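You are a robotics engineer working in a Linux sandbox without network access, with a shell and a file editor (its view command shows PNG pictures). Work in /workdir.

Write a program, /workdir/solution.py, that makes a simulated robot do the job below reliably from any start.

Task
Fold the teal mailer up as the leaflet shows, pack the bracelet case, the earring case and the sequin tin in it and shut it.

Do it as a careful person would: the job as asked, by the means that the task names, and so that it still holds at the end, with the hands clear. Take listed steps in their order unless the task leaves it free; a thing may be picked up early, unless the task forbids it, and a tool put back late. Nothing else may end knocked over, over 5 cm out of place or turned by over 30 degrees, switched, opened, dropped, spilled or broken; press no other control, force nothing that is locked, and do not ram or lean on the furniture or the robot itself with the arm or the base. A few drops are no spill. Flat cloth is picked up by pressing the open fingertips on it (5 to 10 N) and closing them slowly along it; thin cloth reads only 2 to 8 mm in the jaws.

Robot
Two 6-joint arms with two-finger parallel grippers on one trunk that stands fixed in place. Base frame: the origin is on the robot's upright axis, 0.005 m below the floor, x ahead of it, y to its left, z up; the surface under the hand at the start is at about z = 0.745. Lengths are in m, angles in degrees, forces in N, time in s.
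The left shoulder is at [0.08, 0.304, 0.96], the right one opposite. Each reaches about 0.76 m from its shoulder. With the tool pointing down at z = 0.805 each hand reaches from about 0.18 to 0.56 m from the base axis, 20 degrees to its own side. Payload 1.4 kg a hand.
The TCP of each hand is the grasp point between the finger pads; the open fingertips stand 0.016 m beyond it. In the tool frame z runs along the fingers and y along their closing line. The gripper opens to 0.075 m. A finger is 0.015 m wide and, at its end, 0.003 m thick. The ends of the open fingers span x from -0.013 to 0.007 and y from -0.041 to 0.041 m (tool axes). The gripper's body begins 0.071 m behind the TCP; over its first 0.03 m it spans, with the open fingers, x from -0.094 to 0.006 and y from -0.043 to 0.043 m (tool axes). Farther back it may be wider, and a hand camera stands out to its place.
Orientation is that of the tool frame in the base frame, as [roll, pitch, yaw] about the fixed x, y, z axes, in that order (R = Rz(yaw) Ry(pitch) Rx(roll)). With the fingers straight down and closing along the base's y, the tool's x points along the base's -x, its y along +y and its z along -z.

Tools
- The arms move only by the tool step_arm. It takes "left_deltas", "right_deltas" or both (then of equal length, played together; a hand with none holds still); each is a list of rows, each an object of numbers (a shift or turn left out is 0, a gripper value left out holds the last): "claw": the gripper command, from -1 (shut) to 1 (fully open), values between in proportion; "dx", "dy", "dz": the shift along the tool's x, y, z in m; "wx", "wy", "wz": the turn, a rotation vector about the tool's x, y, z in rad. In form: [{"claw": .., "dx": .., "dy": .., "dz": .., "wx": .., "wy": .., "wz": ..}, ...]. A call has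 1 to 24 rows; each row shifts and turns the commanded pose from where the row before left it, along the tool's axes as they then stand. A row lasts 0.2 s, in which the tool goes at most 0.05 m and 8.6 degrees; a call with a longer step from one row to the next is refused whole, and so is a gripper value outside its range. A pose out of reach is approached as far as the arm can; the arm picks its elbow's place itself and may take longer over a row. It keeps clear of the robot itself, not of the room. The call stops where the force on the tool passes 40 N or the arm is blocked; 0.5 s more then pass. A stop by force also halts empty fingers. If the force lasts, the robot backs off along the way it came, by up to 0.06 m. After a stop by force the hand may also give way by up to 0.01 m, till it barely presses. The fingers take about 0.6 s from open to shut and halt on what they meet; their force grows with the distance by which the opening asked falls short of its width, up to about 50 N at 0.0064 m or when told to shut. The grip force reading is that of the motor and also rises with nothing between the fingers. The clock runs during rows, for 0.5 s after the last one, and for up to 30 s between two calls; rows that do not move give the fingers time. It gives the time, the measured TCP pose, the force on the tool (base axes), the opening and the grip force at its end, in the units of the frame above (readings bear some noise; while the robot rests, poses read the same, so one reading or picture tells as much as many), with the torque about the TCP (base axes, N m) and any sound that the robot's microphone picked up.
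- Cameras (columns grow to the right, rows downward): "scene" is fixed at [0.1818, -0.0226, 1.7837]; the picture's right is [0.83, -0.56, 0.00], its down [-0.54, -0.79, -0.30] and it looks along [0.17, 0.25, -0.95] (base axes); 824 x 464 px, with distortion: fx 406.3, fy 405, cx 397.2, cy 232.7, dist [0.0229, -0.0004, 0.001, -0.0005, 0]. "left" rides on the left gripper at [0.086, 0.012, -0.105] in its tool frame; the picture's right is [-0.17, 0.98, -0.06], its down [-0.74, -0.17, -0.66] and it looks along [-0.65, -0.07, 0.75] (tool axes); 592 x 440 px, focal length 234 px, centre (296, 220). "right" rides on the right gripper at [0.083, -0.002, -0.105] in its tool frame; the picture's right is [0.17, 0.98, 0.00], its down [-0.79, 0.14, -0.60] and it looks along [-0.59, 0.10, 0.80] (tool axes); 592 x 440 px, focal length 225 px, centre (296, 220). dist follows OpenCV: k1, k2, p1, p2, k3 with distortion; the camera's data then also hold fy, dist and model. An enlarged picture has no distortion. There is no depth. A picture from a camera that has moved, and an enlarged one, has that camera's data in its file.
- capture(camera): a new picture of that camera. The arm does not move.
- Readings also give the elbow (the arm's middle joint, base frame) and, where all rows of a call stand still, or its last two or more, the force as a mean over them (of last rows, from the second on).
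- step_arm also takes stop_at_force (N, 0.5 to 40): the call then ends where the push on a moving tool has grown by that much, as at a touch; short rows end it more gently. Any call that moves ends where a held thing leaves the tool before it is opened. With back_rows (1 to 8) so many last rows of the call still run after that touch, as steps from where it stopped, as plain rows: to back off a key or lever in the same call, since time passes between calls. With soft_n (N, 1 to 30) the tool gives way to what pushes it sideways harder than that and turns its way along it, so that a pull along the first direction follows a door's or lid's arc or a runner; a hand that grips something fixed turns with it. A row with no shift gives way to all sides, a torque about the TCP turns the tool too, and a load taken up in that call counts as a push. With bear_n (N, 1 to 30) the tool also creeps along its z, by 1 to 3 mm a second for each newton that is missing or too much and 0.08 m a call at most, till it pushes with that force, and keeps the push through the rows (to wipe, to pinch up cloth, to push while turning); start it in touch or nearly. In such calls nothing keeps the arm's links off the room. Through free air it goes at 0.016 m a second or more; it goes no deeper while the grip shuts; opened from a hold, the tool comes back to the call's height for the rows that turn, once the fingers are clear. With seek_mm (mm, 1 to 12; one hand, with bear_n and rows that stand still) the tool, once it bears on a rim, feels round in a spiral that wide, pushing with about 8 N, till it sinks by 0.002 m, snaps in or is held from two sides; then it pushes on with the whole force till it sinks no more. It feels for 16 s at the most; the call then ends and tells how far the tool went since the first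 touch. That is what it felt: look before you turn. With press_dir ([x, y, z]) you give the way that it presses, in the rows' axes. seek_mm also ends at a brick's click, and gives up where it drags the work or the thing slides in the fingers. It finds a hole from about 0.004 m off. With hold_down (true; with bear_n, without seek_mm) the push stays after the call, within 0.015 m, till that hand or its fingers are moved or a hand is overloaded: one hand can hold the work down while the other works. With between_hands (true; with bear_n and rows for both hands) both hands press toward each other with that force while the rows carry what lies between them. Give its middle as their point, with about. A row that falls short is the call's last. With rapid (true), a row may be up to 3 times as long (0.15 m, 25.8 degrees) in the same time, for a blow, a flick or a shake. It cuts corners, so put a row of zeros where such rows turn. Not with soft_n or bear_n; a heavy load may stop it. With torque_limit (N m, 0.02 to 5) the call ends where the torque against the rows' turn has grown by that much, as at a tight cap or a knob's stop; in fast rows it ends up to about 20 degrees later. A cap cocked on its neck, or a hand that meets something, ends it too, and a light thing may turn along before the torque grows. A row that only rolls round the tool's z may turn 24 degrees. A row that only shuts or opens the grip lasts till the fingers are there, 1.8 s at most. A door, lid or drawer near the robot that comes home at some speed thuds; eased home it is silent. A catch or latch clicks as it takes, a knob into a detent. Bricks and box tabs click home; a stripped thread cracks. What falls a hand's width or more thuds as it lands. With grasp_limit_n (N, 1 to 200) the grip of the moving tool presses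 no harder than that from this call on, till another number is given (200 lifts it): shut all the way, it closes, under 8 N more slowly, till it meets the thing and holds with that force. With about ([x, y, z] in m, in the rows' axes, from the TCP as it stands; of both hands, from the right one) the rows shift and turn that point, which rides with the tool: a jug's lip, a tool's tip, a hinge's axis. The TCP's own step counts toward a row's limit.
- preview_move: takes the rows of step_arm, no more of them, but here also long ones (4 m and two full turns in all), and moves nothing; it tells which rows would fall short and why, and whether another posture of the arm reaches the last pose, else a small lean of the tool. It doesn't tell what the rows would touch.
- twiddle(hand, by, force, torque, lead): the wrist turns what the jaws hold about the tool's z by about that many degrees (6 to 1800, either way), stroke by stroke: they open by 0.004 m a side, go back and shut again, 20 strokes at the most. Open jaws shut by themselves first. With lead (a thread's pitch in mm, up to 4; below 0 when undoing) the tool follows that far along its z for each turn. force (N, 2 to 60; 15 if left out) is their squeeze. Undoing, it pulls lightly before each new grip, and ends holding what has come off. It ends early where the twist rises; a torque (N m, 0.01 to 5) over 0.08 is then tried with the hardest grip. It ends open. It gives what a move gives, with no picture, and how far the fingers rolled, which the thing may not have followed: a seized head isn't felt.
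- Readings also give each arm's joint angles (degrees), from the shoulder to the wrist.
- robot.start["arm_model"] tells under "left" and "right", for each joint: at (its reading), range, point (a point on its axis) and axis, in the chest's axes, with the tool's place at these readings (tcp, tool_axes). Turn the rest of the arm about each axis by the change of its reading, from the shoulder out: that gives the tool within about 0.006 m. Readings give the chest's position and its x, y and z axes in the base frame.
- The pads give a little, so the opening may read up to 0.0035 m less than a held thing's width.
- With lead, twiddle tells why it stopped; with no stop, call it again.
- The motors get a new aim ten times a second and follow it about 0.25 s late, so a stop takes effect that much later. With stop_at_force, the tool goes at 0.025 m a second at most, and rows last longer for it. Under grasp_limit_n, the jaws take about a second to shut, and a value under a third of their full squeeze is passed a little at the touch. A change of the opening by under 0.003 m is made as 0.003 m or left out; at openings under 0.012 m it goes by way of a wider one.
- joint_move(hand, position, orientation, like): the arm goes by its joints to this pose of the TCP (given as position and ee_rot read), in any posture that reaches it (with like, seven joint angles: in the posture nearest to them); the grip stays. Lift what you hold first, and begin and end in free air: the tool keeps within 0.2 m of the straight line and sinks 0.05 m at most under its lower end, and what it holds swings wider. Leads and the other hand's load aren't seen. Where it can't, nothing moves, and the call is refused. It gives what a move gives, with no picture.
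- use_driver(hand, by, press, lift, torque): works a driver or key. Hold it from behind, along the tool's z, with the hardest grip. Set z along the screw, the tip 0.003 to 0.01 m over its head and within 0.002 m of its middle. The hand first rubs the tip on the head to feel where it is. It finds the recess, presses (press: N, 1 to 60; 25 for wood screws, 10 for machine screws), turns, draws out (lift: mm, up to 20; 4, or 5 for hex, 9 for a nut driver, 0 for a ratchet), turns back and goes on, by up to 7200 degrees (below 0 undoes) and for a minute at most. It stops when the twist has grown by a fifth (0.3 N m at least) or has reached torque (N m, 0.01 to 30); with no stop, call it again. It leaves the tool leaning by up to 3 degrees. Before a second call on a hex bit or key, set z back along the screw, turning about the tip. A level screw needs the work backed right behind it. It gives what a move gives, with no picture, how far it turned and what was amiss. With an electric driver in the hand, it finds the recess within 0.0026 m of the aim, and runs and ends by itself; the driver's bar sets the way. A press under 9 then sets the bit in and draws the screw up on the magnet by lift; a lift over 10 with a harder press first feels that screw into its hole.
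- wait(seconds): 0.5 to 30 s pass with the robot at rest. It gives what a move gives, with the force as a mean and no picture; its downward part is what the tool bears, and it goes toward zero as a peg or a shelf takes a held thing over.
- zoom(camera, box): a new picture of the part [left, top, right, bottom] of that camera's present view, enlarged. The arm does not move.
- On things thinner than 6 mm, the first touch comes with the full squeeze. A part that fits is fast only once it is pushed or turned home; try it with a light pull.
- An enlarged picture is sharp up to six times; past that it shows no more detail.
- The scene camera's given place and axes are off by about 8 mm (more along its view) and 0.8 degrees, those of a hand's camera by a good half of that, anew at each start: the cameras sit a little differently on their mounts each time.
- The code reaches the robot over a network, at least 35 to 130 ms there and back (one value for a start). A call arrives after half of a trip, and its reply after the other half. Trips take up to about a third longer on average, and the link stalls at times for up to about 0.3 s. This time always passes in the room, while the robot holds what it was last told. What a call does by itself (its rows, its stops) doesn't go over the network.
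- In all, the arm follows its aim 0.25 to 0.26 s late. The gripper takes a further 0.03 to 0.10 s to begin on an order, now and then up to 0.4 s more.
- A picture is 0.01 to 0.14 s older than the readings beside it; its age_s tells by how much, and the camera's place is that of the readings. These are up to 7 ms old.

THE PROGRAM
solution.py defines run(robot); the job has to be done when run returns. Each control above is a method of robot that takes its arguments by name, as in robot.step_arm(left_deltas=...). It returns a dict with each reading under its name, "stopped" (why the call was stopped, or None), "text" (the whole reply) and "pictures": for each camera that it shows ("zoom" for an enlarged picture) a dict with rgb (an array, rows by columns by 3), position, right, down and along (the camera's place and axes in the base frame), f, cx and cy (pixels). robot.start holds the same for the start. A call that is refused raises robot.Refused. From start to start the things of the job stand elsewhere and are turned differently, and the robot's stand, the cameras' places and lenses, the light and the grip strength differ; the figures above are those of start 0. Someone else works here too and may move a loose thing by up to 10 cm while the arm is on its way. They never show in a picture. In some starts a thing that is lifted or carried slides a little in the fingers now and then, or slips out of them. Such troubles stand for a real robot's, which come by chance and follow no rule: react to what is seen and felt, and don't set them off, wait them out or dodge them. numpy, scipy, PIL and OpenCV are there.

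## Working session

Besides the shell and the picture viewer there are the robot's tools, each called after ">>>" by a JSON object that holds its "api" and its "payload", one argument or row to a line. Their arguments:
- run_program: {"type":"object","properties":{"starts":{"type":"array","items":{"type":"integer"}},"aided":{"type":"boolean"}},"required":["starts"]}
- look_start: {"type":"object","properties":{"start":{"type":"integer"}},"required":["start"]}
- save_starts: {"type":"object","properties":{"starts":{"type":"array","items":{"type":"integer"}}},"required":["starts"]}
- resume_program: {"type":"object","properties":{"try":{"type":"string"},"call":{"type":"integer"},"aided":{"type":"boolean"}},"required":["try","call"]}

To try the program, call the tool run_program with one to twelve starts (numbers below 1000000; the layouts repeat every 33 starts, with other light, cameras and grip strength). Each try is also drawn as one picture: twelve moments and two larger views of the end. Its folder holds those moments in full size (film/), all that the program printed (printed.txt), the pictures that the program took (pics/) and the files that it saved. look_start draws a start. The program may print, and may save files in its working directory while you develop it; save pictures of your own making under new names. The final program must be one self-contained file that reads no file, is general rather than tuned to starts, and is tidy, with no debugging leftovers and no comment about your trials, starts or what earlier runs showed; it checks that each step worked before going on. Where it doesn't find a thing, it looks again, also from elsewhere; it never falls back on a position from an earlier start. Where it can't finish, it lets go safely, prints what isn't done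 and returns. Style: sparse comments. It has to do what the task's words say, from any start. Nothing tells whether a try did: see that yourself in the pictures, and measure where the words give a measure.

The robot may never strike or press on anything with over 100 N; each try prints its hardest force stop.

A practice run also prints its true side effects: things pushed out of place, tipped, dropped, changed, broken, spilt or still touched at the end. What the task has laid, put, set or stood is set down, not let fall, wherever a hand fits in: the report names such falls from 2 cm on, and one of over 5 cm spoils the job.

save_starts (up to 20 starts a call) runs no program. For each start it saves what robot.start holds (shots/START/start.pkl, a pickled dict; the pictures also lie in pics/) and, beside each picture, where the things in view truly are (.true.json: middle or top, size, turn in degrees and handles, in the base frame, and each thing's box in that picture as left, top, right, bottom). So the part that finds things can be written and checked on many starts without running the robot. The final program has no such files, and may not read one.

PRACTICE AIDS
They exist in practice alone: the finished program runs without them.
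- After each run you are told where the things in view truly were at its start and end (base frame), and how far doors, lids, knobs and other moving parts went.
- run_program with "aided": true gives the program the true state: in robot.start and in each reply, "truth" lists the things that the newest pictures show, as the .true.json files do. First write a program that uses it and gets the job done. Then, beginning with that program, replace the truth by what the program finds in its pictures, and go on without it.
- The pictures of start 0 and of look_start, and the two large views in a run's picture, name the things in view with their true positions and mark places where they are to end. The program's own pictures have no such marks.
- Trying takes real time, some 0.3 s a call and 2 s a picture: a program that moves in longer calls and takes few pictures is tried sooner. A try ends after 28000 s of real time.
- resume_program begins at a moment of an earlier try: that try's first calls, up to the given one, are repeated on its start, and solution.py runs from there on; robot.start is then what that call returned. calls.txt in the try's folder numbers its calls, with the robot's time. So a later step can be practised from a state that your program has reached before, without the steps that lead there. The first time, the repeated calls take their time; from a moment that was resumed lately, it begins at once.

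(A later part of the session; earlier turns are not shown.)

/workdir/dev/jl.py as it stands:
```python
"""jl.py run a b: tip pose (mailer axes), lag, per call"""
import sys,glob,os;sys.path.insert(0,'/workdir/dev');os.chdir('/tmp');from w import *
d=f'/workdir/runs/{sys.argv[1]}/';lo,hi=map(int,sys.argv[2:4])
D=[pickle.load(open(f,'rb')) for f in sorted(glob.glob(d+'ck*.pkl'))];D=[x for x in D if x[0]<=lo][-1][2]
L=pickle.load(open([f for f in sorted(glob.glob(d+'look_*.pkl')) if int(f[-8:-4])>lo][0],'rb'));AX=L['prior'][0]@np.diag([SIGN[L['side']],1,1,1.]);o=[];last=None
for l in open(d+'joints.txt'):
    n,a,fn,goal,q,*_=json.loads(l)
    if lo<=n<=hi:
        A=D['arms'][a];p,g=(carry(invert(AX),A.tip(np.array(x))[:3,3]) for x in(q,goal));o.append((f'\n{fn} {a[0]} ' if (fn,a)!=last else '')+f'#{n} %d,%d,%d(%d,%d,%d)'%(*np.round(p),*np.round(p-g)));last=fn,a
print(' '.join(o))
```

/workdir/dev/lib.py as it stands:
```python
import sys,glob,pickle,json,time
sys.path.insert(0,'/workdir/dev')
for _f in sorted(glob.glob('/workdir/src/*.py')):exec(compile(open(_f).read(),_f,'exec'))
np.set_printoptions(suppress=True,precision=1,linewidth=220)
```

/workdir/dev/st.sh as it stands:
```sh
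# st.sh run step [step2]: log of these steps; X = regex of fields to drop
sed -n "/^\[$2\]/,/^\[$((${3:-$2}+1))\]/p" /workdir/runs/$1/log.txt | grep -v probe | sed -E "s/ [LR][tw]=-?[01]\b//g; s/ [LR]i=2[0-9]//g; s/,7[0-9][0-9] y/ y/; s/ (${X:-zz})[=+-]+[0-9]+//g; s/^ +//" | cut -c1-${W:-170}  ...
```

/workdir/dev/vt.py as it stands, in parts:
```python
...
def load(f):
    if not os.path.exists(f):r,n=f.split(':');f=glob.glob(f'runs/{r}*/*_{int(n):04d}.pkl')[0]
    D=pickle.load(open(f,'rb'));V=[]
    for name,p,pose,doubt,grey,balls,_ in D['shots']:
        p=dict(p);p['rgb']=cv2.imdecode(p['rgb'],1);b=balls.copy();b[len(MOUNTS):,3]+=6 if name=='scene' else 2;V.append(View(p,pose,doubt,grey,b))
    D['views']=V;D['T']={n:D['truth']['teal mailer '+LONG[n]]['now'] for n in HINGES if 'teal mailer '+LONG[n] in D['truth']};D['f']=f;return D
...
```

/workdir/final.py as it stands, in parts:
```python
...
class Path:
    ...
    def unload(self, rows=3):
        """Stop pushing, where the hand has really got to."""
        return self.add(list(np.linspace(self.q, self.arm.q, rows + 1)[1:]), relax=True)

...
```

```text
truly, parts that move: teal mailer front wall turns from 90 (shut) to 0 (open) degrees: 0 at the start, 0 to 151.6 on the way, 89.2 at the end; teal mailer right front ear turns from 90 (shut) to 0 (open) degrees: -0 at the start, -38.6 to 153.9 on the way, 89.5 at the end; teal mailer right outer wall turns from 90 (shut) to 0 (open) degrees: 0 at the start, 0 to 90.4 on the way, 89.6 at the end; teal mailer right inner wall turns from 90 (shut) to 0 (open) degrees: 0 at the start, 0 to 111.1 on the way, 90.9 at the end; teal mailer right wall top turns from 90 (shut) to 0 (open) degrees: 0 at the start, -1.5 to 100.2 on the way, 88.4 at the end; teal mailer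 left front ear turns from 90 (shut) to 0 (open) degrees: -0 at the start, -38.6 to 151.7 on the way, 89.5 at the end; teal mailer back wall turns from 90 (shut) to 0 (open) degrees: -0 at the start, -0.1 to 160.1 on the way, 91.2 at the end; teal mailer left outer wall turns from 90 (shut) to 0 (open) degrees: 0 at the start, -0.1 to 90.4 on the way, 89.6 at the end
While trying to start the tuck flap: the fingers do not catch the flap.
While trying to pack the earring case: the earring case has moved.
While trying to pack the sequin tin: the sequin tin is not in the jaws.
While trying to pack the sequin tin: the sequin tin is not in sight.

start 41: the program ran to its end; ended at 1381 s after 745 calls; force stops 0; side effects: none; picture: runs/124_start41/film.png
truly, at the start (base frame, m): teal mailer middle [0.342, 0.377, 0.739], turned -92.0 degrees; bracelet case middle [0.446, -0.092, 0.755], turned 143.0 degrees; teal mailer inside top [0.346, 0.377, 0.74], turned -92.0 degrees; earring case middle [0.344, -0.093, 0.755], turned -27.0 degrees; sequin tin middle [0.272, -0.1, 0.755], turned -166.0 degrees; teal mailer right outer wall middle [0.339, 0.247, 0.739], turned to 0.0 degrees (shut 90.0, open 0.0); teal mailer right wall top middle [0.338, 0.212, 0.739], turned to 0.0 degrees (shut 90.0, open 0.0); teal mailer right front ear middle [0.247, 0.257, 0.739], turned to -0.0 degrees (shut 90.0, open 0.0); teal mailer right inner wall middle [0.337, 0.178, 0.739], turned to 0.0 degrees (shut 90.0, open 0.0); teal mailer right back ear middle [0.431, 0.252, 0.739], turned to 0.0 degrees (shut 90.0, open 0.0); teal mailer front wall middle [0.249, 0.379, 0.739], turned to 0.0 degrees (shut 90.0, open 0.0); teal mailer back wall middle [0.435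, 0.374, 0.739], turned to -0.0 degrees (shut 90.0, open 0.0); teal mailer right lid wing middle [0.525, 0.262, 0.739], turned to 0.0 degrees (shut 90.0, open 0.0); teal mailer left outer wall middle [0.346, 0.507, 0.739], turned to 0.0 degrees (shut 90.0, open 0.0); teal mailer lid middle [0.527, 0.372, 0.739], turned to 0.0 degrees (shut 90.0, open 0.0); teal mailer left front ear middle [0.254, 0.502, 0.739], turned to -0.0 degrees (shut 90.0, open 0.0)
truly, at the end (base frame, m): teal mailer middle [0.4, 0.101, 0.739], turned -74.0 degrees; order board middle [0.368, -0.099, 0.742], turned -83.0 degrees; teal mailer right wall top middle [0.425, 0.009, 0.802], turned to 81.5 degrees (shut 90.0, open 0.0); teal mailer right front ear middle [0.392, 0.0, 0.769], turned to 89.5 degrees (shut 90.0, open 0.0); polishing cloth middle [0.428, 0.854, 0.755], its own corners [[0.473, 0.934, 0.738], [0.421, 0.937, 0.745], [0.413, 0.758, 0.738], [0.511, 0.847, 0.75]], 29% lying open; teal mailer right outer wall middle [0.426, 0.006, 0.77], turned to 89.6 degrees (shut 90.0, open 0.0); teal mailer right inner wall middle [0.424, 0.013, 0.772], turned to 97.8 degrees (shut 90.0, open 0.0); teal mailer right lid wing middle [0.423, 0.019, 0.776], turned to 93.2 degrees (shut 90.0, open 0.0); teal mailer left wall top middle [0.374, 0.193, 0.802], turned to 89.3 degrees (shut 90.0, open 0.0); teal mailer left outer wall middle [0.373, 0.196, 0.77], turned to 89.6 degrees (shut 90.0, open 0.0); teal mailer left inner wall middle [0.375, 0.189, 0.771], turned to 90.1 degrees (shut 90.0, open 0.0); teal mailer left front ear middle [0.341, 0.183, 0.769], turned to 89.5 degrees (shut 90.0, open 0.0); teal mailer left lid wing middle [0.377, 0.183, 0.776], turned to 93.4 degrees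 (shut 90.0, open 0.0)
truly, parts that move: teal mailer right outer wall turns from 90 (shut) to 0 (open) degrees: 0 at the start, 0 to 90.5 on the way, 89.6 at the end; teal mailer right wall top turns from 90 (shut) to 0 (open) degrees: 0 at the start, -0.6 to 89 on the way, 81.5 at the end; teal mailer right front ear turns from 90 (shut) to 0 (open) degrees: -0 at the start, -32.3 to 155.7 on the way, 89.5 at the end; teal mailer right inner wall turns from 90 (shut) to 0 (open) degrees: 0 at the start, 0 to 122.1 on the way, 97.8 at the end; teal mailer right back ear turns from 90 (shut) to 0 (open) degrees: 0 at the start, -55.3 to 153.6 on the way, 89.6 at the end; teal mailer front wall turns from 90 (shut) to 0 (open) degrees: 0 at the start, 0 to 149.9 on the way, 89.2 at the end; teal mailer back wall turns from 90 (shut) to 0 (open) degrees: -0 at the start, -0 to 154.3 on the way, 91.2 at the end; teal mailer right lid wing turns from 90 (shut) to 0 (open) degrees: 0 at the start, 0 to 172 on the way, 93.2 at the end
While trying to start the front wall: the fingers do not catch the flap.

start 54: the program ran to its end; ended at 1724 s after 893 calls; force stops 0; side effects: none; picture: runs/124_start54/film.png
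truly, at the start (base frame, m): teal mailer middle [0.422, 0.095, 0.734], turned -71.0 degrees; bracelet case middle [0.437, -0.15, 0.751], turned -18.0 degrees; teal mailer inside top [0.426, 0.096, 0.736], turned -71.0 degrees; earring case middle [0.534, -0.124, 0.751], turned -117.0 degrees; sequin tin middle [0.621, -0.108, 0.751], turned -27.0 degrees; teal mailer front wall middle [0.334, 0.065, 0.734], turned to 0.0 degrees (shut 90.0, open 0.0); teal mailer left front ear middle [0.296, 0.182, 0.734], turned to 0.0 degrees (shut 90.0, open 0.0); teal mailer left outer wall middle [0.381, 0.218, 0.734], turned to 0.0 degrees (shut 90.0, open 0.0); teal mailer left wall top middle [0.369, 0.251, 0.734], turned to 0.0 degrees (shut 90.0, open 0.0); teal mailer left inner wall middle [0.359, 0.283, 0.734], turned to 0.0 degrees (shut 90.0, open 0.0); teal mailer right front ear middle [0.374, -0.051, 0.734], turned to -0.0 degrees (shut 90.0, open 0.0); teal mailer left back ear middle [0.47, 0.24, 0.734], turned to 0.0 degrees (shut 90.0, open 0.0); teal mailer back wall middle [0.51, 0.124, 0.734], turned to -0.0 degrees (shut 90.0, open 0.0); teal mailer right outer wall middle [0.463, -0.029, 0.734], turned to 0.0 degrees (shut 90.0, open 0.0); teal mailer right wall top middle [0.474, -0.062, 0.734], turned to -0.0 degrees (shut 90.0, open 0.0); teal mailer right back ear middle [0.548, 0.008, 0.734], turned to -0.0 degrees (shut 90.0, open 0.0)
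truly, at the end (base frame, m): order board middle [0.518, -0.133, 0.737], turned 98.0 degrees; teal mailer right wall top middle [0.407, 0.021, 0.797], turned to 92.3 degrees (shut 90.0, open 0.0); teal mailer right front ear middle [0.373, 0.015, 0.765], turned to 89.5 degrees (shut 90.0, open 0.0); teal mailer right outer wall middle [0.407, 0.018, 0.766], turned to 89.6 degrees (shut 90.0, open 0.0); teal mailer right inner wall middle [0.406, 0.025, 0.766], turned to 87.0 degrees (shut 90.0, open 0.0); teal mailer right lid wing middle [0.405, 0.03, 0.771], turned to 93.7 degrees (shut 90.0, open 0.0); teal mailer left wall top middle [0.373, 0.208, 0.797], turned to 89.1 degrees (shut 90.0, open 0.0); teal mailer left outer wall middle [0.372, 0.212, 0.766], turned to 89.6 degrees (shut 90.0, open 0.0); teal mailer left front ear middle [0.339, 0.202, 0.765], turned to 89.5 degrees (shut 90.0, open 0.0); teal mailer left inner wall middle [0.373, 0.204, 0.766], turned to 90.3 degrees (shut 90.0, open 0.0); teal mailer left lid wing middle [0.375, 0.199, 0.771], turned to 93.7 degrees (shut 90.0, open 0.0)
truly, parts that move: teal mailer front wall turns from 90 (shut) to 0 (open) degrees: 0 at the start, 0 to 151.2 on the way, 89.2 at the end; teal mailer left front ear turns from 90 (shut) to 0 (open) degrees: 0 at the start, -37.1 to 153.9 on the way, 89.5 at the end; teal mailer left outer wall turns from 90 (shut) to 0 (open) degrees: 0 at the start, -0.1 to 90.4 on the way, 89.6 at the end; teal mailer left wall top turns from 90 (shut) to 0 (open) degrees: 0 at the start, -1.1 to 102.6 on the way, 89.1 at the end; teal mailer left inner wall turns from 90 (shut) to 0 (open) degrees: 0 at the start, -3.7 to 111.1 on the way, 90.3 at the end; teal mailer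 right front ear turns from 90 (shut) to 0 (open) degrees: -0 at the start, -37.1 to 155.1 on the way, 89.5 at the end; teal mailer left back ear turns from 90 (shut) to 0 (open) degrees: 0 at the start, -63.7 to 153.4 on the way, 89.6 at the end; teal mailer back wall turns from 90 (shut) to 0 (open) degrees: -0 at the start, -0.2 to 156.7 on the way, 91.2 at the end
While trying to start the front wall: the fingers do not catch the flap.
While trying to lock the left wall: an arm fell short.

start 43: the program ran to its end; ended at 1556 s after 841 calls; force stops 0; side effects: none; picture: runs/124_start43/film.png
truly, at the start (base frame, m): teal mailer middle [0.418, 0.217, 0.735], turned -80.0 degrees; bracelet case middle [0.507, -0.218, 0.751], turned 131.0 degrees; teal mailer inside top [0.422, 0.217, 0.737], turned -80.0 degrees; earring case middle [0.461, -0.131, 0.751], turned 104.0 degrees; sequin tin middle [0.406, -0.085, 0.751], turned 108.0 degrees; order board middle [0.464, -0.162, 0.738], turned -142.0 degrees; teal mailer right front ear middle [0.349, 0.08, 0.735], turned to -0.0 degrees (shut 90.0, open 0.0); teal mailer right inner wall middle [0.452, 0.021, 0.735], turned to 0.0 degrees (shut 90.0, open 0.0); teal mailer front wall middle [0.327, 0.201, 0.735], turned to 0.0 degrees (shut 90.0, open 0.0); teal mailer right wall top middle [0.446, 0.054, 0.735], turned to 0.0 degrees (shut 90.0, open 0.0); teal mailer right outer wall middle [0.44, 0.089, 0.735], turned to 0.0 degrees (shut 90.0, open 0.0); teal mailer left front ear middle [0.307, 0.322, 0.735], turned to -0.0 degrees (shut 90.0, open 0.0); teal mailer left outer wall middle [0.396, 0.345, 0.735], turned to 0.0 degrees (shut 90.0, open 0.0); teal mailer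 back wall middle [0.51, 0.233, 0.735], turned to -0.0 degrees (shut 90.0, open 0.0); teal mailer right back ear middle [0.529, 0.112, 0.735], turned to 0.0 degrees (shut 90.0, open 0.0); teal mailer left wall top middle [0.39, 0.379, 0.735], turned to 0.0 degrees (shut 90.0, open 0.0)
truly, at the end (base frame, m): teal mailer middle [0.466, 0.237, 0.735], turned -76.0 degrees; teal mailer left lid wing middle [0.447, 0.321, 0.825], turned to 92.9 degrees (shut 90.0, open 0.0); teal mailer left wall top middle [0.443, 0.329, 0.798], turned to 89.0 degrees (shut 90.0, open 0.0); order board middle [0.463, -0.171, 0.738], turned -140.0 degrees; teal mailer left outer wall middle [0.442, 0.333, 0.767], turned to 89.6 degrees (shut 90.0, open 0.0); teal mailer left inner wall middle [0.444, 0.326, 0.767], turned to 90.3 degrees (shut 90.0, open 0.0); teal mailer tuck flap middle [0.431, 0.228, 0.907], turned to -14.4 degrees (shut 90.0, open 0.0); teal mailer lid middle [0.485, 0.242, 0.841], turned to 45.1 degrees (shut 90.0, open 0.0); teal mailer front wall middle [0.407, 0.222, 0.766], turned to 90.6 degrees (shut 90.0, open 0.0)
truly, parts that move: teal mailer right front ear turns from 90 (shut) to 0 (open) degrees: -0 at the start, -29.2 to 152.8 on the way, 89.5 at the end; teal mailer right inner wall turns from 90 (shut) to 0 (open) degrees: 0 at the start, -1.9 to 120.4 on the way, 91.6 at the end; teal mailer front wall turns from 90 (shut) to 0 (open) degrees: 0 at the start, 0 to 149.2 on the way, 90.6 at the end; teal mailer right wall top turns from 90 (shut) to 0 (open) degrees: 0 at the start, -1.5 to 100.9 on the way, 87.7 at the end; teal mailer right outer wall turns from 90 (shut) to 0 (open) degrees: 0 at the start, 0 to 90.4 on the way, 89.6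 at the end; teal mailer left front ear turns from 90 (shut) to 0 (open) degrees: -0 at the start, -29.2 to 155.1 on the way, 89.5 at the end; teal mailer left outer wall turns from 90 (shut) to 0 (open) degrees: 0 at the start, -0.1 to 90.4 on the way, 89.6 at the end; teal mailer back wall turns from 90 (shut) to 0 (open) degrees: -0 at the start, -0.4 to 154.5 on the way, 89.7 at the end
While trying to fold the right wing: stopped in row 7 (right hand): the held thing left the tool; the commanded pose is now the measured one.
While trying to shut the lid: stopped in row 8 (left hand): the held thing left the tool; the commanded pose is now the measured one.
While trying to shut the lid: stopped in row 2 (left hand): the held thing left the tool; the commanded pose is now the measured one.
```

```bash
cd /workdir && cp -r src old/src_124
python3 dev/s.py 124 | sed -E 's/( ?lean[0-9]+)+/ lean/g; s/\(stopped in row[^)]*\)[^)]*\)//g; s/stopped in row//g' | grep . | cut -c1-640
```

```text
124_start103: [2]9 20 28 [3]24 [4]> 21 [5]> 18 [6]> lean 87 [7]> 88 [8]> 83 [9]> >  !Slipped 3 (right hand): held thing l@turn_front_ear<fold_ear! > 82 [10]> 83 [11]> 82 [12]> clk 77 [13]> clk 84 [14]85 [15]91 [16][-2 34 10 ] [17][-31 -21 10 ] [18][ 32 -20 10 ] [19]> 93 [20]> 93 [21]56 [22]DONE #854 t=1581 real=2591 91 
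124_start33: [2]24 [3]> !an arm fell short@lift_flap! 24 [4]25 [5]> 16 [6]> lean 92 [7]> 90 [8]> 85 [9]> > 81 [10]> 82 [11]81 [12]> clk 79 [13]> clk 83 [14]89 [15]89 [16][ 3 33 10 ] [17][-32 -20 10 ] [18][ 32 -18 10] [19]> > 94 [20]94 [21]56 [22]DONE #769 t=1478 real=2453 91 
124_start35: [2]13 27 [3]> !fingers do not catch flap@lift_flap! !fingers do not catch flap@lift_flap! > 23 [4]> 22 [5]> > 17 [6]86 [7]> 85 [8]> 82 [9]82 [10]> 88 [11]81 [12]clk 76 [13]clk 80 [14]88 [15]89 [16][ 0 33 10 ] [17][ 32 -16 10 ] [18]> [-31 -18 10 ] [19]94 [20]94 [21]57 [22]DONE #793 t=1506 real=2490 91 
124_start36: [2]16 23 [3]24 [4]23 [5]> 18 [6]> lean 90 [7]> 90 [8]> 84 [9]> 83 [10]82 [11]82 [12]> clk 80 [13]> clk 80 [14]89 [15]89 [16]> [-5 33 10 ] [17][ 31 -16 10 ] [18]> [-33 -19 10 ] [19]93 [20]94 [21]58 [22]DONE #731 t=1370 real=2263 91 
124_start38: [2]> 19 22 [3]20 [4]24 [5]> > 18 [6]> lean 87 [7]> 88 [8]> 82 [9]82 [10]81 [11]82 [12]clk 78 [13]> clk 84 [14]85 [15]89 [16][-1 31 10] [17][ 35 -22 10] [18]> [-33 -22 10 ] [19]> 94 [20]> 94 [21]54 [22]DONE #748 t=1369 real=2329 91 
124_start39: [2]> ! 3 (left hand): force on tool passed@lift_flap! 19 29 [3]24 [4]21 [5]> > 18 [6]> lean 89 [7]> 84 [8]> 84 [9]83 [10]> 84 [11]81 [12]> clk 81 [13]> clk 81 [14]88 [15]89 [16] !bracelet case is not in jaws@check_grip<bring! > [-1 33 10 ] [17][ 31 -20 10 ] [18]> [-33 -21 10 ] [19]> 94 [20]> 94 [21]57 [22]DONE #873 t=1608 real=2588 91 
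124_start40: [2]22 [3]24 [4]24 [5]> !fingers do not catch flap@lift_flap! 17 [6]> lean 91 [7]> 89 [8]> 85 [9]> 83 [10]> 83 [11]82 [12]> clk 81 [13]> clk 81 [14]88 [15]90 [16][-6 34 10 ] [17]!earring case has moved@over_thing<pick_up! [ 33 -19 10 ] [18]>  !sequin tin is not in jaws@check_grip<bring! !sequin tin is not in sight@pick_up<bring! [-29 -19 10] [19]> 93 [20]> 93 [21]63 [22]DONE #841 t=1555 real=2397 91 
124_start41: [2]> !fingers do not catch flap@lift_flap! 20 28 [3]20 [4]18 [5]> > 17 [6]> lean 88 [7]> 87 [8]> 82 [9]82 [10]82 [11]82 [12]> clk 79 [13]> clk 84 [14]82 [15]89 [16][-2 33 10 ] [17][-28 -23 10 ] [18][ 34 -21 10 ] [19]> 93 [20]94 [21]54 [22]DONE #745 t=1381 real=2303 91 
124_start43: [2]17 24 [3]22 [4]23 [5]> 16 [6]> lean 88 [7]> 86 [8]> 82 [9]> 82 [10]> 82 [11]82 [12]> clk 79 [13]> clk 82 [14]88 [15]90 [16]> [ 0 30 10 ] [17][ 32 -22 10 ] [18]> [-32 -19 10 ] [19]>  !Slipped 7 (right hand): held thing l@travel<park! [20]> 93 [21]19 [22] !Slipped 8 (left hand): held thing le@travel<shut!  !Slipped 2 (left hand): held thing le@travel<park! DONE #841 t=1556 real=2524 
124_start54: [2]!fingers do not catch flap@lift_flap! 17 21 [3]24 [4]> 22 [5]> 18 [6]> lean 89 [7]> 88 [8]> 82 [9]> 82 [10]> 82 [11]82 [12]> clk 81 [13]> (left hand out of reach, approached as f) !an arm fell short@travel<lock_side! (left hand out of reach, approached as f) clk 85 [14]92 [15]89 [16]> [-2 30 10 ] [17][ 36 -18 10 ] [18]> [-29 -19 10 ] [19]> 94 [20]> 94 [21]56 [22]DONE #893 t=1724 real=2699 91 
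124_start61: [2]> 20 30 [3]!fingers do not catch flap@lift_flap! !fingers do not catch flap@lift_flap! !fingers do not catch flap@lift_flap! !fingers do not catch flap@lift_flap! !fingers do not catch flap@lift_flap! 24 [4]> 24 [5]> > 16 [6]> lean 87 [7]> 87 [8]> 85 [9]82 [10]81 [11]82 [12]> clk 80 [13]> clk 83 [14]89 [15]89 [16][ 1 32 10 ] [17][ 28 -19 10 ] [18]> [-31 -18 10 ] [19]> 93 [20]> 93 [21]56 [22]DONE #935 t=1695 real=3174 91 
124_start63: [2]> 20 30 [3]25 [4]23 [5]> > 17 [6]>  ! 2 (left hand): force on tool passed@raise_back! (left hand out of reach, approached as f) (left hand out of reach, approached as f) !an arm fell short@travel<approach!  ! 2 (left hand): force on tool passed@raise_back!  ! 2 (left hand): force on tool passed@raise_back! lean 93 [7]> 87 [8]> 85 [9]> 82 [10]> 82 [11]81 [12]> > clk 81 [13]> clk 84 [14]89 [15]89 [16][-1 33 10 ] [17][-28 -19 10 ] [18][ 33 -22 10 ] [19]> 93 [20]> 94 [21]58 [22]DONE #863 t=1594 real=2569 91 
```

```bash
cd /workdir && for s in 19 20 21 22; do X='[LR][bf]e|[LR][ito]' N=30 bash dev/st.sh 124_start43 $s | cut -c1-220; done
```

```text
[19] fold the right wing #657 t=1212 real=1919
station 12210>6 L405,125,-76
#662 438,93 y-49 B=89 F=90 L=-9 |470,0.85 e2,-0,-1
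#670 407,132 y-76 B=89 F=90 L=-9 |475,0.92 e1,1,0
station 1 r 
#677 407,132 y-76 B=89 F=90 L=-9 |887,0.85 e-1,0,0
#692 407,132 y-75 B=90 F=90 Rw=38 |438,0.92 e-0,2,0
#706 !! stopped in row 7 (right hand): the held thing left the tool; the commanded pose is now the measured one
TROUBLE Slipped('stopped in row 7 (right hand): the held thing left the tool; the commanded pose is now the measured one') play:402<play:13<travel:179<park:187<stand_clea
#715 515,44 y-83 |398,0.90 e-1,1,1
#719 515,44 y-83 B=90 F=91 L=-24 Rw=94 T=16 |627,0.91 e4,-0,0
[20] fold the left wing #719 t=1333 real=2131
[20] fold the left wing #719 t=1333 real=2131
station 703>5 L418,145,-73
#722 515,44 y-83 B=90 F=91 L=-24 |458,0.88 e2,0,-0
#730 421,148 y-74 B=90 F=90 L=-24 |464,0.88 e-1,-0,-0
station 0 l 
#735 421,148 y-74 B=90 F=90 L=-24 Rw=94 |907,0.83 e-1,-1,0
#751 422,148 y-74 B=90 F=90 Lw=37 |479,0.86 e-1,-2,-0
#766 424,147 y-75 F=89 Lw=93 Rw=93 |660,0.89 e-1,-3,-0
[21] fold the tuck flap #766 t=1419 real=2307
[21] fold the tuck flap #766 t=1419 real=2307
station 1 l l
#769 424,147 y-75 B=90 F=89 L=-23 Lw=93 Rw=93 T=16 |421,0.90 e-1,0,0
#774 423,146 y-74 B=90 L=-23 Lw=93 Rw=93 T=19 |399,0.60 e1,0,-1 T+33
[22] shut the lid #774 t=1440 real=2336
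[22] shut the lid #774 t=1440 real=2336
station 0 l l
#777 423,146 y-74 B=90 L=-23 Lw=93 Rw=93 T=19 |384,0.72 e1,-1,-1 T+33
#795 !! stopped in row 8 (left hand): the held thing left the tool; the commanded pose is now the measured one
TROUBLE Slipped('stopped in row 8 (left hand): the held thing left the tool; the commanded pose is now the measured one') play:402<play:13<travel:179<shut:798<attempt:877
#802 459,177 y-81 Lw=93 T=-15 |348,0.88 e-0,3,0 T+103
#806 459,177 y-81 B=89 F=90 L=44 Lw=93 Rw=92 T=-15 |651,0.80 e1,1,-0 T+116 Rw+5
station 2 l l
#810 459,177 y-81 B=89 F=90 L=44 Lw=93 Rw=92 T=-15 |450,0.81 e-1,3,-0 T+118 Rw+7
#830 !! stopped in row 2 (left hand): the held thing left the tool; the commanded pose is now the measured one
TROUBLE Slipped('stopped in row 2 (left hand): the held thing left the tool; the commanded pose is now the measured one') play:402<play:13<travel:179<park:187<stand_clear
#837 466,237 y-76 B=90 F=91 L=45 Lw=93 T=-14 |297,0.94 e-0,2,1 L+44 T+102
#841 466,237 y-76 B=90 F=91 L=45 Lw=93 Rw=92 T=-14 |638,0.85 e1,2,0 L+45 T+103 Rw+8
DONE #841 t=1556 real=2524
```

```bash
cd /workdir && python3 dev/jl.py 124_start43 690 712 | cut -c1-500; sed -n 692,710p runs/124_start43/trace.txt | sed -E 's/ [LR]([bf]e|[ito])=-?[0-9]+//g' | cut -c1-150; python3 - <<'E'
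import pickle
f=open('/workdir/runs/124_start43/calls.pkl','rb')
while True:
    n,k,A=pickle.load(f)
    if 699<=n<=707:
        key=[x for x in A if 'deltas' in x]
        print(n,k,key,[round((r['claw']+1)*37.5) for r in A[key[0]]] if key else A,{a:b for a,b in A.items() if 'deltas' not in a})
    if n>707:break
E
grep -n "" runs/124_start43/calls.txt | sed -n 700,708p; python3 dev/vt.py 124_start43:774 2>&1 | tail -1; ls runs/124_start43/pics | grep png | sed -n '/^7[4-6]/p' | tr '\n' ' '
```

```text
travel r #690 159,70,121(-3,1,2) 
pinch_wing r #693 129,76,122(-4,3,4) #694 131,74,120(-1,1,1) #695 114,56,115(1,-3,-6) #696 100,63,127(2,4,7) #697 78,54,119(-2,-5,-2) #698 67,59,122(3,1,1) #699 56,63,120(3,0,0) #700 51,68,118(3,-3,0) #702 117,47,125(-40,-11,5) #703 132,13,133(-26,15,-8) 
leave_front l #704 -31,-64,94(34,-4,8) 
let_go l #709 -58,-52,96(0,0,0) #710 -69,-52,168(-2,0,-1) 
let_go r #711 276,-64,182(0,0,0) #712 287,-66,253(1,-1,-1)
#692 407,132,735 y-75 B=90 F=90 Rw=38
#693 407,132,735 y-75 B=90 F=90 L=-10 Rw=38
#694 407,132,735 y-75 B=90 F=90 L=-10 Rw=38
#695 407,132,735 y-75 B=90 F=90 L=-7 Rw=61
#696 407,132,735 y-75 B=90 F=90 L=-6 Rw=79 T=17
#697 407,132,735 y-75 F=90 L=-9 Rw=109 T=17
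#698 407,132,735 y-75 B=90 F=90 L=-10 Rw=128 T=17
#699 407,132,735 y-75 B=90 F=90 L=-8 Rw=154 T=17
#700 407,132,735 y-75 B=90 F=90 L=-7 Rw=172 T=17
#701 408,132,735 y-75 B=90 F=90 L=-8 Rw=107 T=17
#702 420,100,737 y-80 t2 B=89 F=90 L=-10 Rw=101 T=17
#703 410,80,742 y-85 t5 F=91 L=-10 Rw=99 T=17
#704 392,86,779 y-81 t5 F=91 L=-6 Rw=103 T=17
#705 392,86,779 y-81 t5 F=91 L=-6 Rw=103
#706 515,44,735 y-83 F=91 Rw=94
#707 515,44,735 y-83 F=91 Rw=94
#708 515,44,735 y-83 F=91 Rw=94
#709 515,44,735 y-83 F=91 Rw=94
#710 515,44,735 y-83 F=91 Rw=94
699 step_arm ['right_deltas'] [28, 21] {'grasp_limit_n': 30}
700 step_arm ['right_deltas'] [13, 5] {'grasp_limit_n': 30}
701 step_arm ['right_deltas'] [5, 0, 0, 0, 0, 12, 12, 19, 19, 25, 25, 30, 30, 37, 37, 45, 45, 51, 51, 54, 54, 53, 53, 52] {}
702 step_arm ['right_deltas'] [52, 46, 46, 46, 46, 46] {}
703 step_arm ['right_deltas'] [46, 46, 46, 46] {'grasp_limit_n': 200}
704 step_arm ['left_deltas'] [0, 0, 32, 32, 32, 32, 32, 32, 32, 32] {'grasp_limit_n': 200}
705 capture [] {'camera': 'right'} {'camera': 'right'}
706 step_arm ['right_deltas'] [46, 46, 46, 46, 46, 46, 46, 46, 46, 46, 46, 46, 46, 46, 46] {}
707 joint_move [] {'hand': 'left', 'position': [0.34077962469509604, 0.18408102068044976, 0.8451879560804457], 'orientation': [178.40459349643115, 19.12271176958234, 104.5174050653155]} {'hand': 'left', 'position': [0.34077962469509604, 0.18408102068044976, 0.8451879560804457], 'orientation': [178.40459349643115, 19.12271176958234, 104.5174050653155]}
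700:700 1290.3 s step_arm
701:701 1295.7 s step_arm
702:702 1298.0 s step_arm
703:703 1299.8 s step_arm
704:704 1302.4 s step_arm
705:705 1302.5 s capture
706:706 1304.6 s step_arm
707:707 1305.4 s joint_move
708:708 1306.1 s joint_move
391,0.65 T19+26(2.8) Lo90-7(0.6)
745_right.png 746_zoom.png 759_right.png 
```

```bash
cd /workdir && cat dev/riv.py dev/vt.py dev/ex.py; python3 dev/riv.py lid 124_start43:837 124_start43:841;  python3 dev/riv.py tuck 124_start43:774 124_start43:777; for r in runs/119_start*/ runs/12[14]_start*/; do grep -A3 "^\[21\]" $r/log.txt | grep -m1 "^  #" | grep -oE " (B|L|T)=-?[0-9]+" | tr -d '\n'; echo -n ";"; done; python3 dev/vt.py 124_start43:841
```

```text
"""riv.py hinge run:n ...: scores of rival angles"""
exec(open('/workdir/dev/vt.py').read().split("if __name__")[0])
h=sys.argv[1].replace('_',' ');i=HINGES.index(h)
for f in sys.argv[2:]:
    D=load(f);box,ang,doubt=D['prior'];doubt=np.hypot(doubt,D['drift']);b=Fit(D['views'],box,ang,doubt);doubt[3+i]=10
    R=[Fit(D['views'],b.box,b.angles|{h:a},doubt) for a in range(-15,111,25)]
    print(f,'true',round(D['T'].get(h,99)),f'fit {b.angles[h]:.0f} susp {b.suspicion[i]:.0f} score {b.score:.0f}:',*[f'{r.angles[h]:.0f}:{r.score-b.score:+.0f}' for r in R])
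exec(open('/workdir/dev/lib.py').read())
import os;os.makedirs('/tmp/vt',exist_ok=True);os.chdir('/tmp/vt');from w import LONG,SHORT;os.chdir('/workdir')
SH={n:SHORT[LONG[n]] for n in HINGES}
def load(f):
    if not os.path.exists(f):r,n=f.split(':');f=glob.glob(f'runs/{r}*/*_{int(n):04d}.pkl')[0]
    D=pickle.load(open(f,'rb'));V=[]
    for name,p,pose,doubt,grey,balls,_ in D['shots']:
        p=dict(p);p['rgb']=cv2.imdecode(p['rgb'],1);b=balls.copy();b[len(MOUNTS):,3]+=6 if name=='scene' else 2;V.append(View(p,pose,doubt,grey,b))
    D['views']=V;D['T']={n:D['truth']['teal mailer '+LONG[n]]['now'] for n in HINGES if 'teal mailer '+LONG[n] in D['truth']};D['f']=f;return D
def errs(D,fit,thr=3.5):
    return f'{fit.matched},{fit.share:.2f} '+' '.join(f"{SH[n]}{t:.0f}{fit.angles[n]-t:+.0f}({fit.doubt[3+HINGES.index(n)]:.1f})" for n,t in D['T'].items() if abs(fit.angles[n]-t)>thr)
def draw(D,fit,out='dev/a.png',H=600):
    ims=[]
    for v,c in zip(D['views'],fit.cameras):
        k=H/v.rgb.shape[0];im=np.float32(v.picture['rgb']);im=255*(im/255)**.7;im[...,0]+=25*v.hidden;im=cv2.resize(np.uint8(im.clip(0,255))[...,::-1],None,fx=k,fy=k,interpolation=cv2.INTER_CUBIC)
        for A,col in((fit.angles|D['T'],(0,255,255)),(fit.angles,(0,0,255))):
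            P=invert(c)@fit.box@fold(A);own=P[EDGE_PANEL];pts=each(own,EDGE)+own[:,:3,3];vis=cast(P,np.zeros(3),unit(pts))>length(pts)-6
            for x,y in project(v.picture,pts[vis&(pts[:,2]>30)]):cv2.circle(im,(int((x+.5)*k),int((y+.5)*k)),1,col,-1)
        ims.append(im[:,int(im.shape[1]*.15):int(im.shape[1]*.85)] if im.shape[1]>1.5*H else im)
    cv2.imwrite(out,np.hstack(ims))
def refit(D):
    box,ang,doubt=D['prior'];return Fit(D['views'],box,ang,np.hypot(doubt,DRIFT))
if __name__=='__main__':
    D=load(sys.argv[1]);f=refit(D);print(errs(D,f));draw(D,f)
"""ex.py run:n ...: explain again"""
exec(open('/workdir/dev/vt.py').read().split("if __name__")[0])
for f in sys.argv[1:]:
    D=load(f);W=Watcher.__new__(Watcher);W.box,W.angles,W.doubt=D['prior'];W.drift,W.side=D['drift'],D['side']
    fit=W.explain(D['views'],D['unsure'],40);print(f,errs(D,fit),'|',*[f'{SH[h]}{W.angles[h]:.0f}>{fit.angles[h]:.0f}' for h in HINGES if abs(W.angles[h]-fit.angles[h])>6])
124_start43:837 true 45 fit 89 susp -7 score -56: 2:+2 3:+2 35:-1 81:-13 87:-1 93:+0
124_start43:841 true 45 fit 90 susp -16 score -71: 3:-53 3:-52 34:-12 90:-0 90:+0 91:-0
124_start43:774 true 19 fit 52 susp 17 score -117: -14:-46 19:+43 20:+43 49:+2 85:-20 118:+25
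124_start43:777 true 19 fit 52 susp 8 score -143: -15:-83 19:+21 20:+21 60:-0 90:+7 116:+12
 B=90 L=-7 T=17; B=91 L=-10 T=22; B=91 L=-9; B=90 L=-10 T=19; B=90 L=-10 T=16;; B=90 L=-10 T=18; B=91 L=-7 T=17; B=90 L=-8 T=17;; B=90 L=-12 T=18; B=90 L=-10 T=20; B=90 L=-9 T=16;; B=90 L=-5 T=17;; B=90 L=-4 T=17; B=90 L=-5 T=17; B=90 L=-8 T=19; B=90 L=-12 T=18; B=90 L=-8 T=18; B=90 L=-5 T=24; B=90 L=-9 T=18; B=90 L=-8; B=90 L=-9 T=19; B=90 L=-10 T=19; B=90 L=-10 T=13; B=91 L=-8 T=18; B=90 L=-7 T=18; B=90 L=-9 T=18; B=90 L=-12 T=20; B=90 L=-8 T=18; B=90 L=-23 T=16; B=90 L=-8 T=18; B=91 L=-4 T=16; B=90 L=-9 T=17;741,0.87 L45+46(0.8) T-14+103(11.5) Lbe90-4(0.8) Rw92+8(12.9)
```

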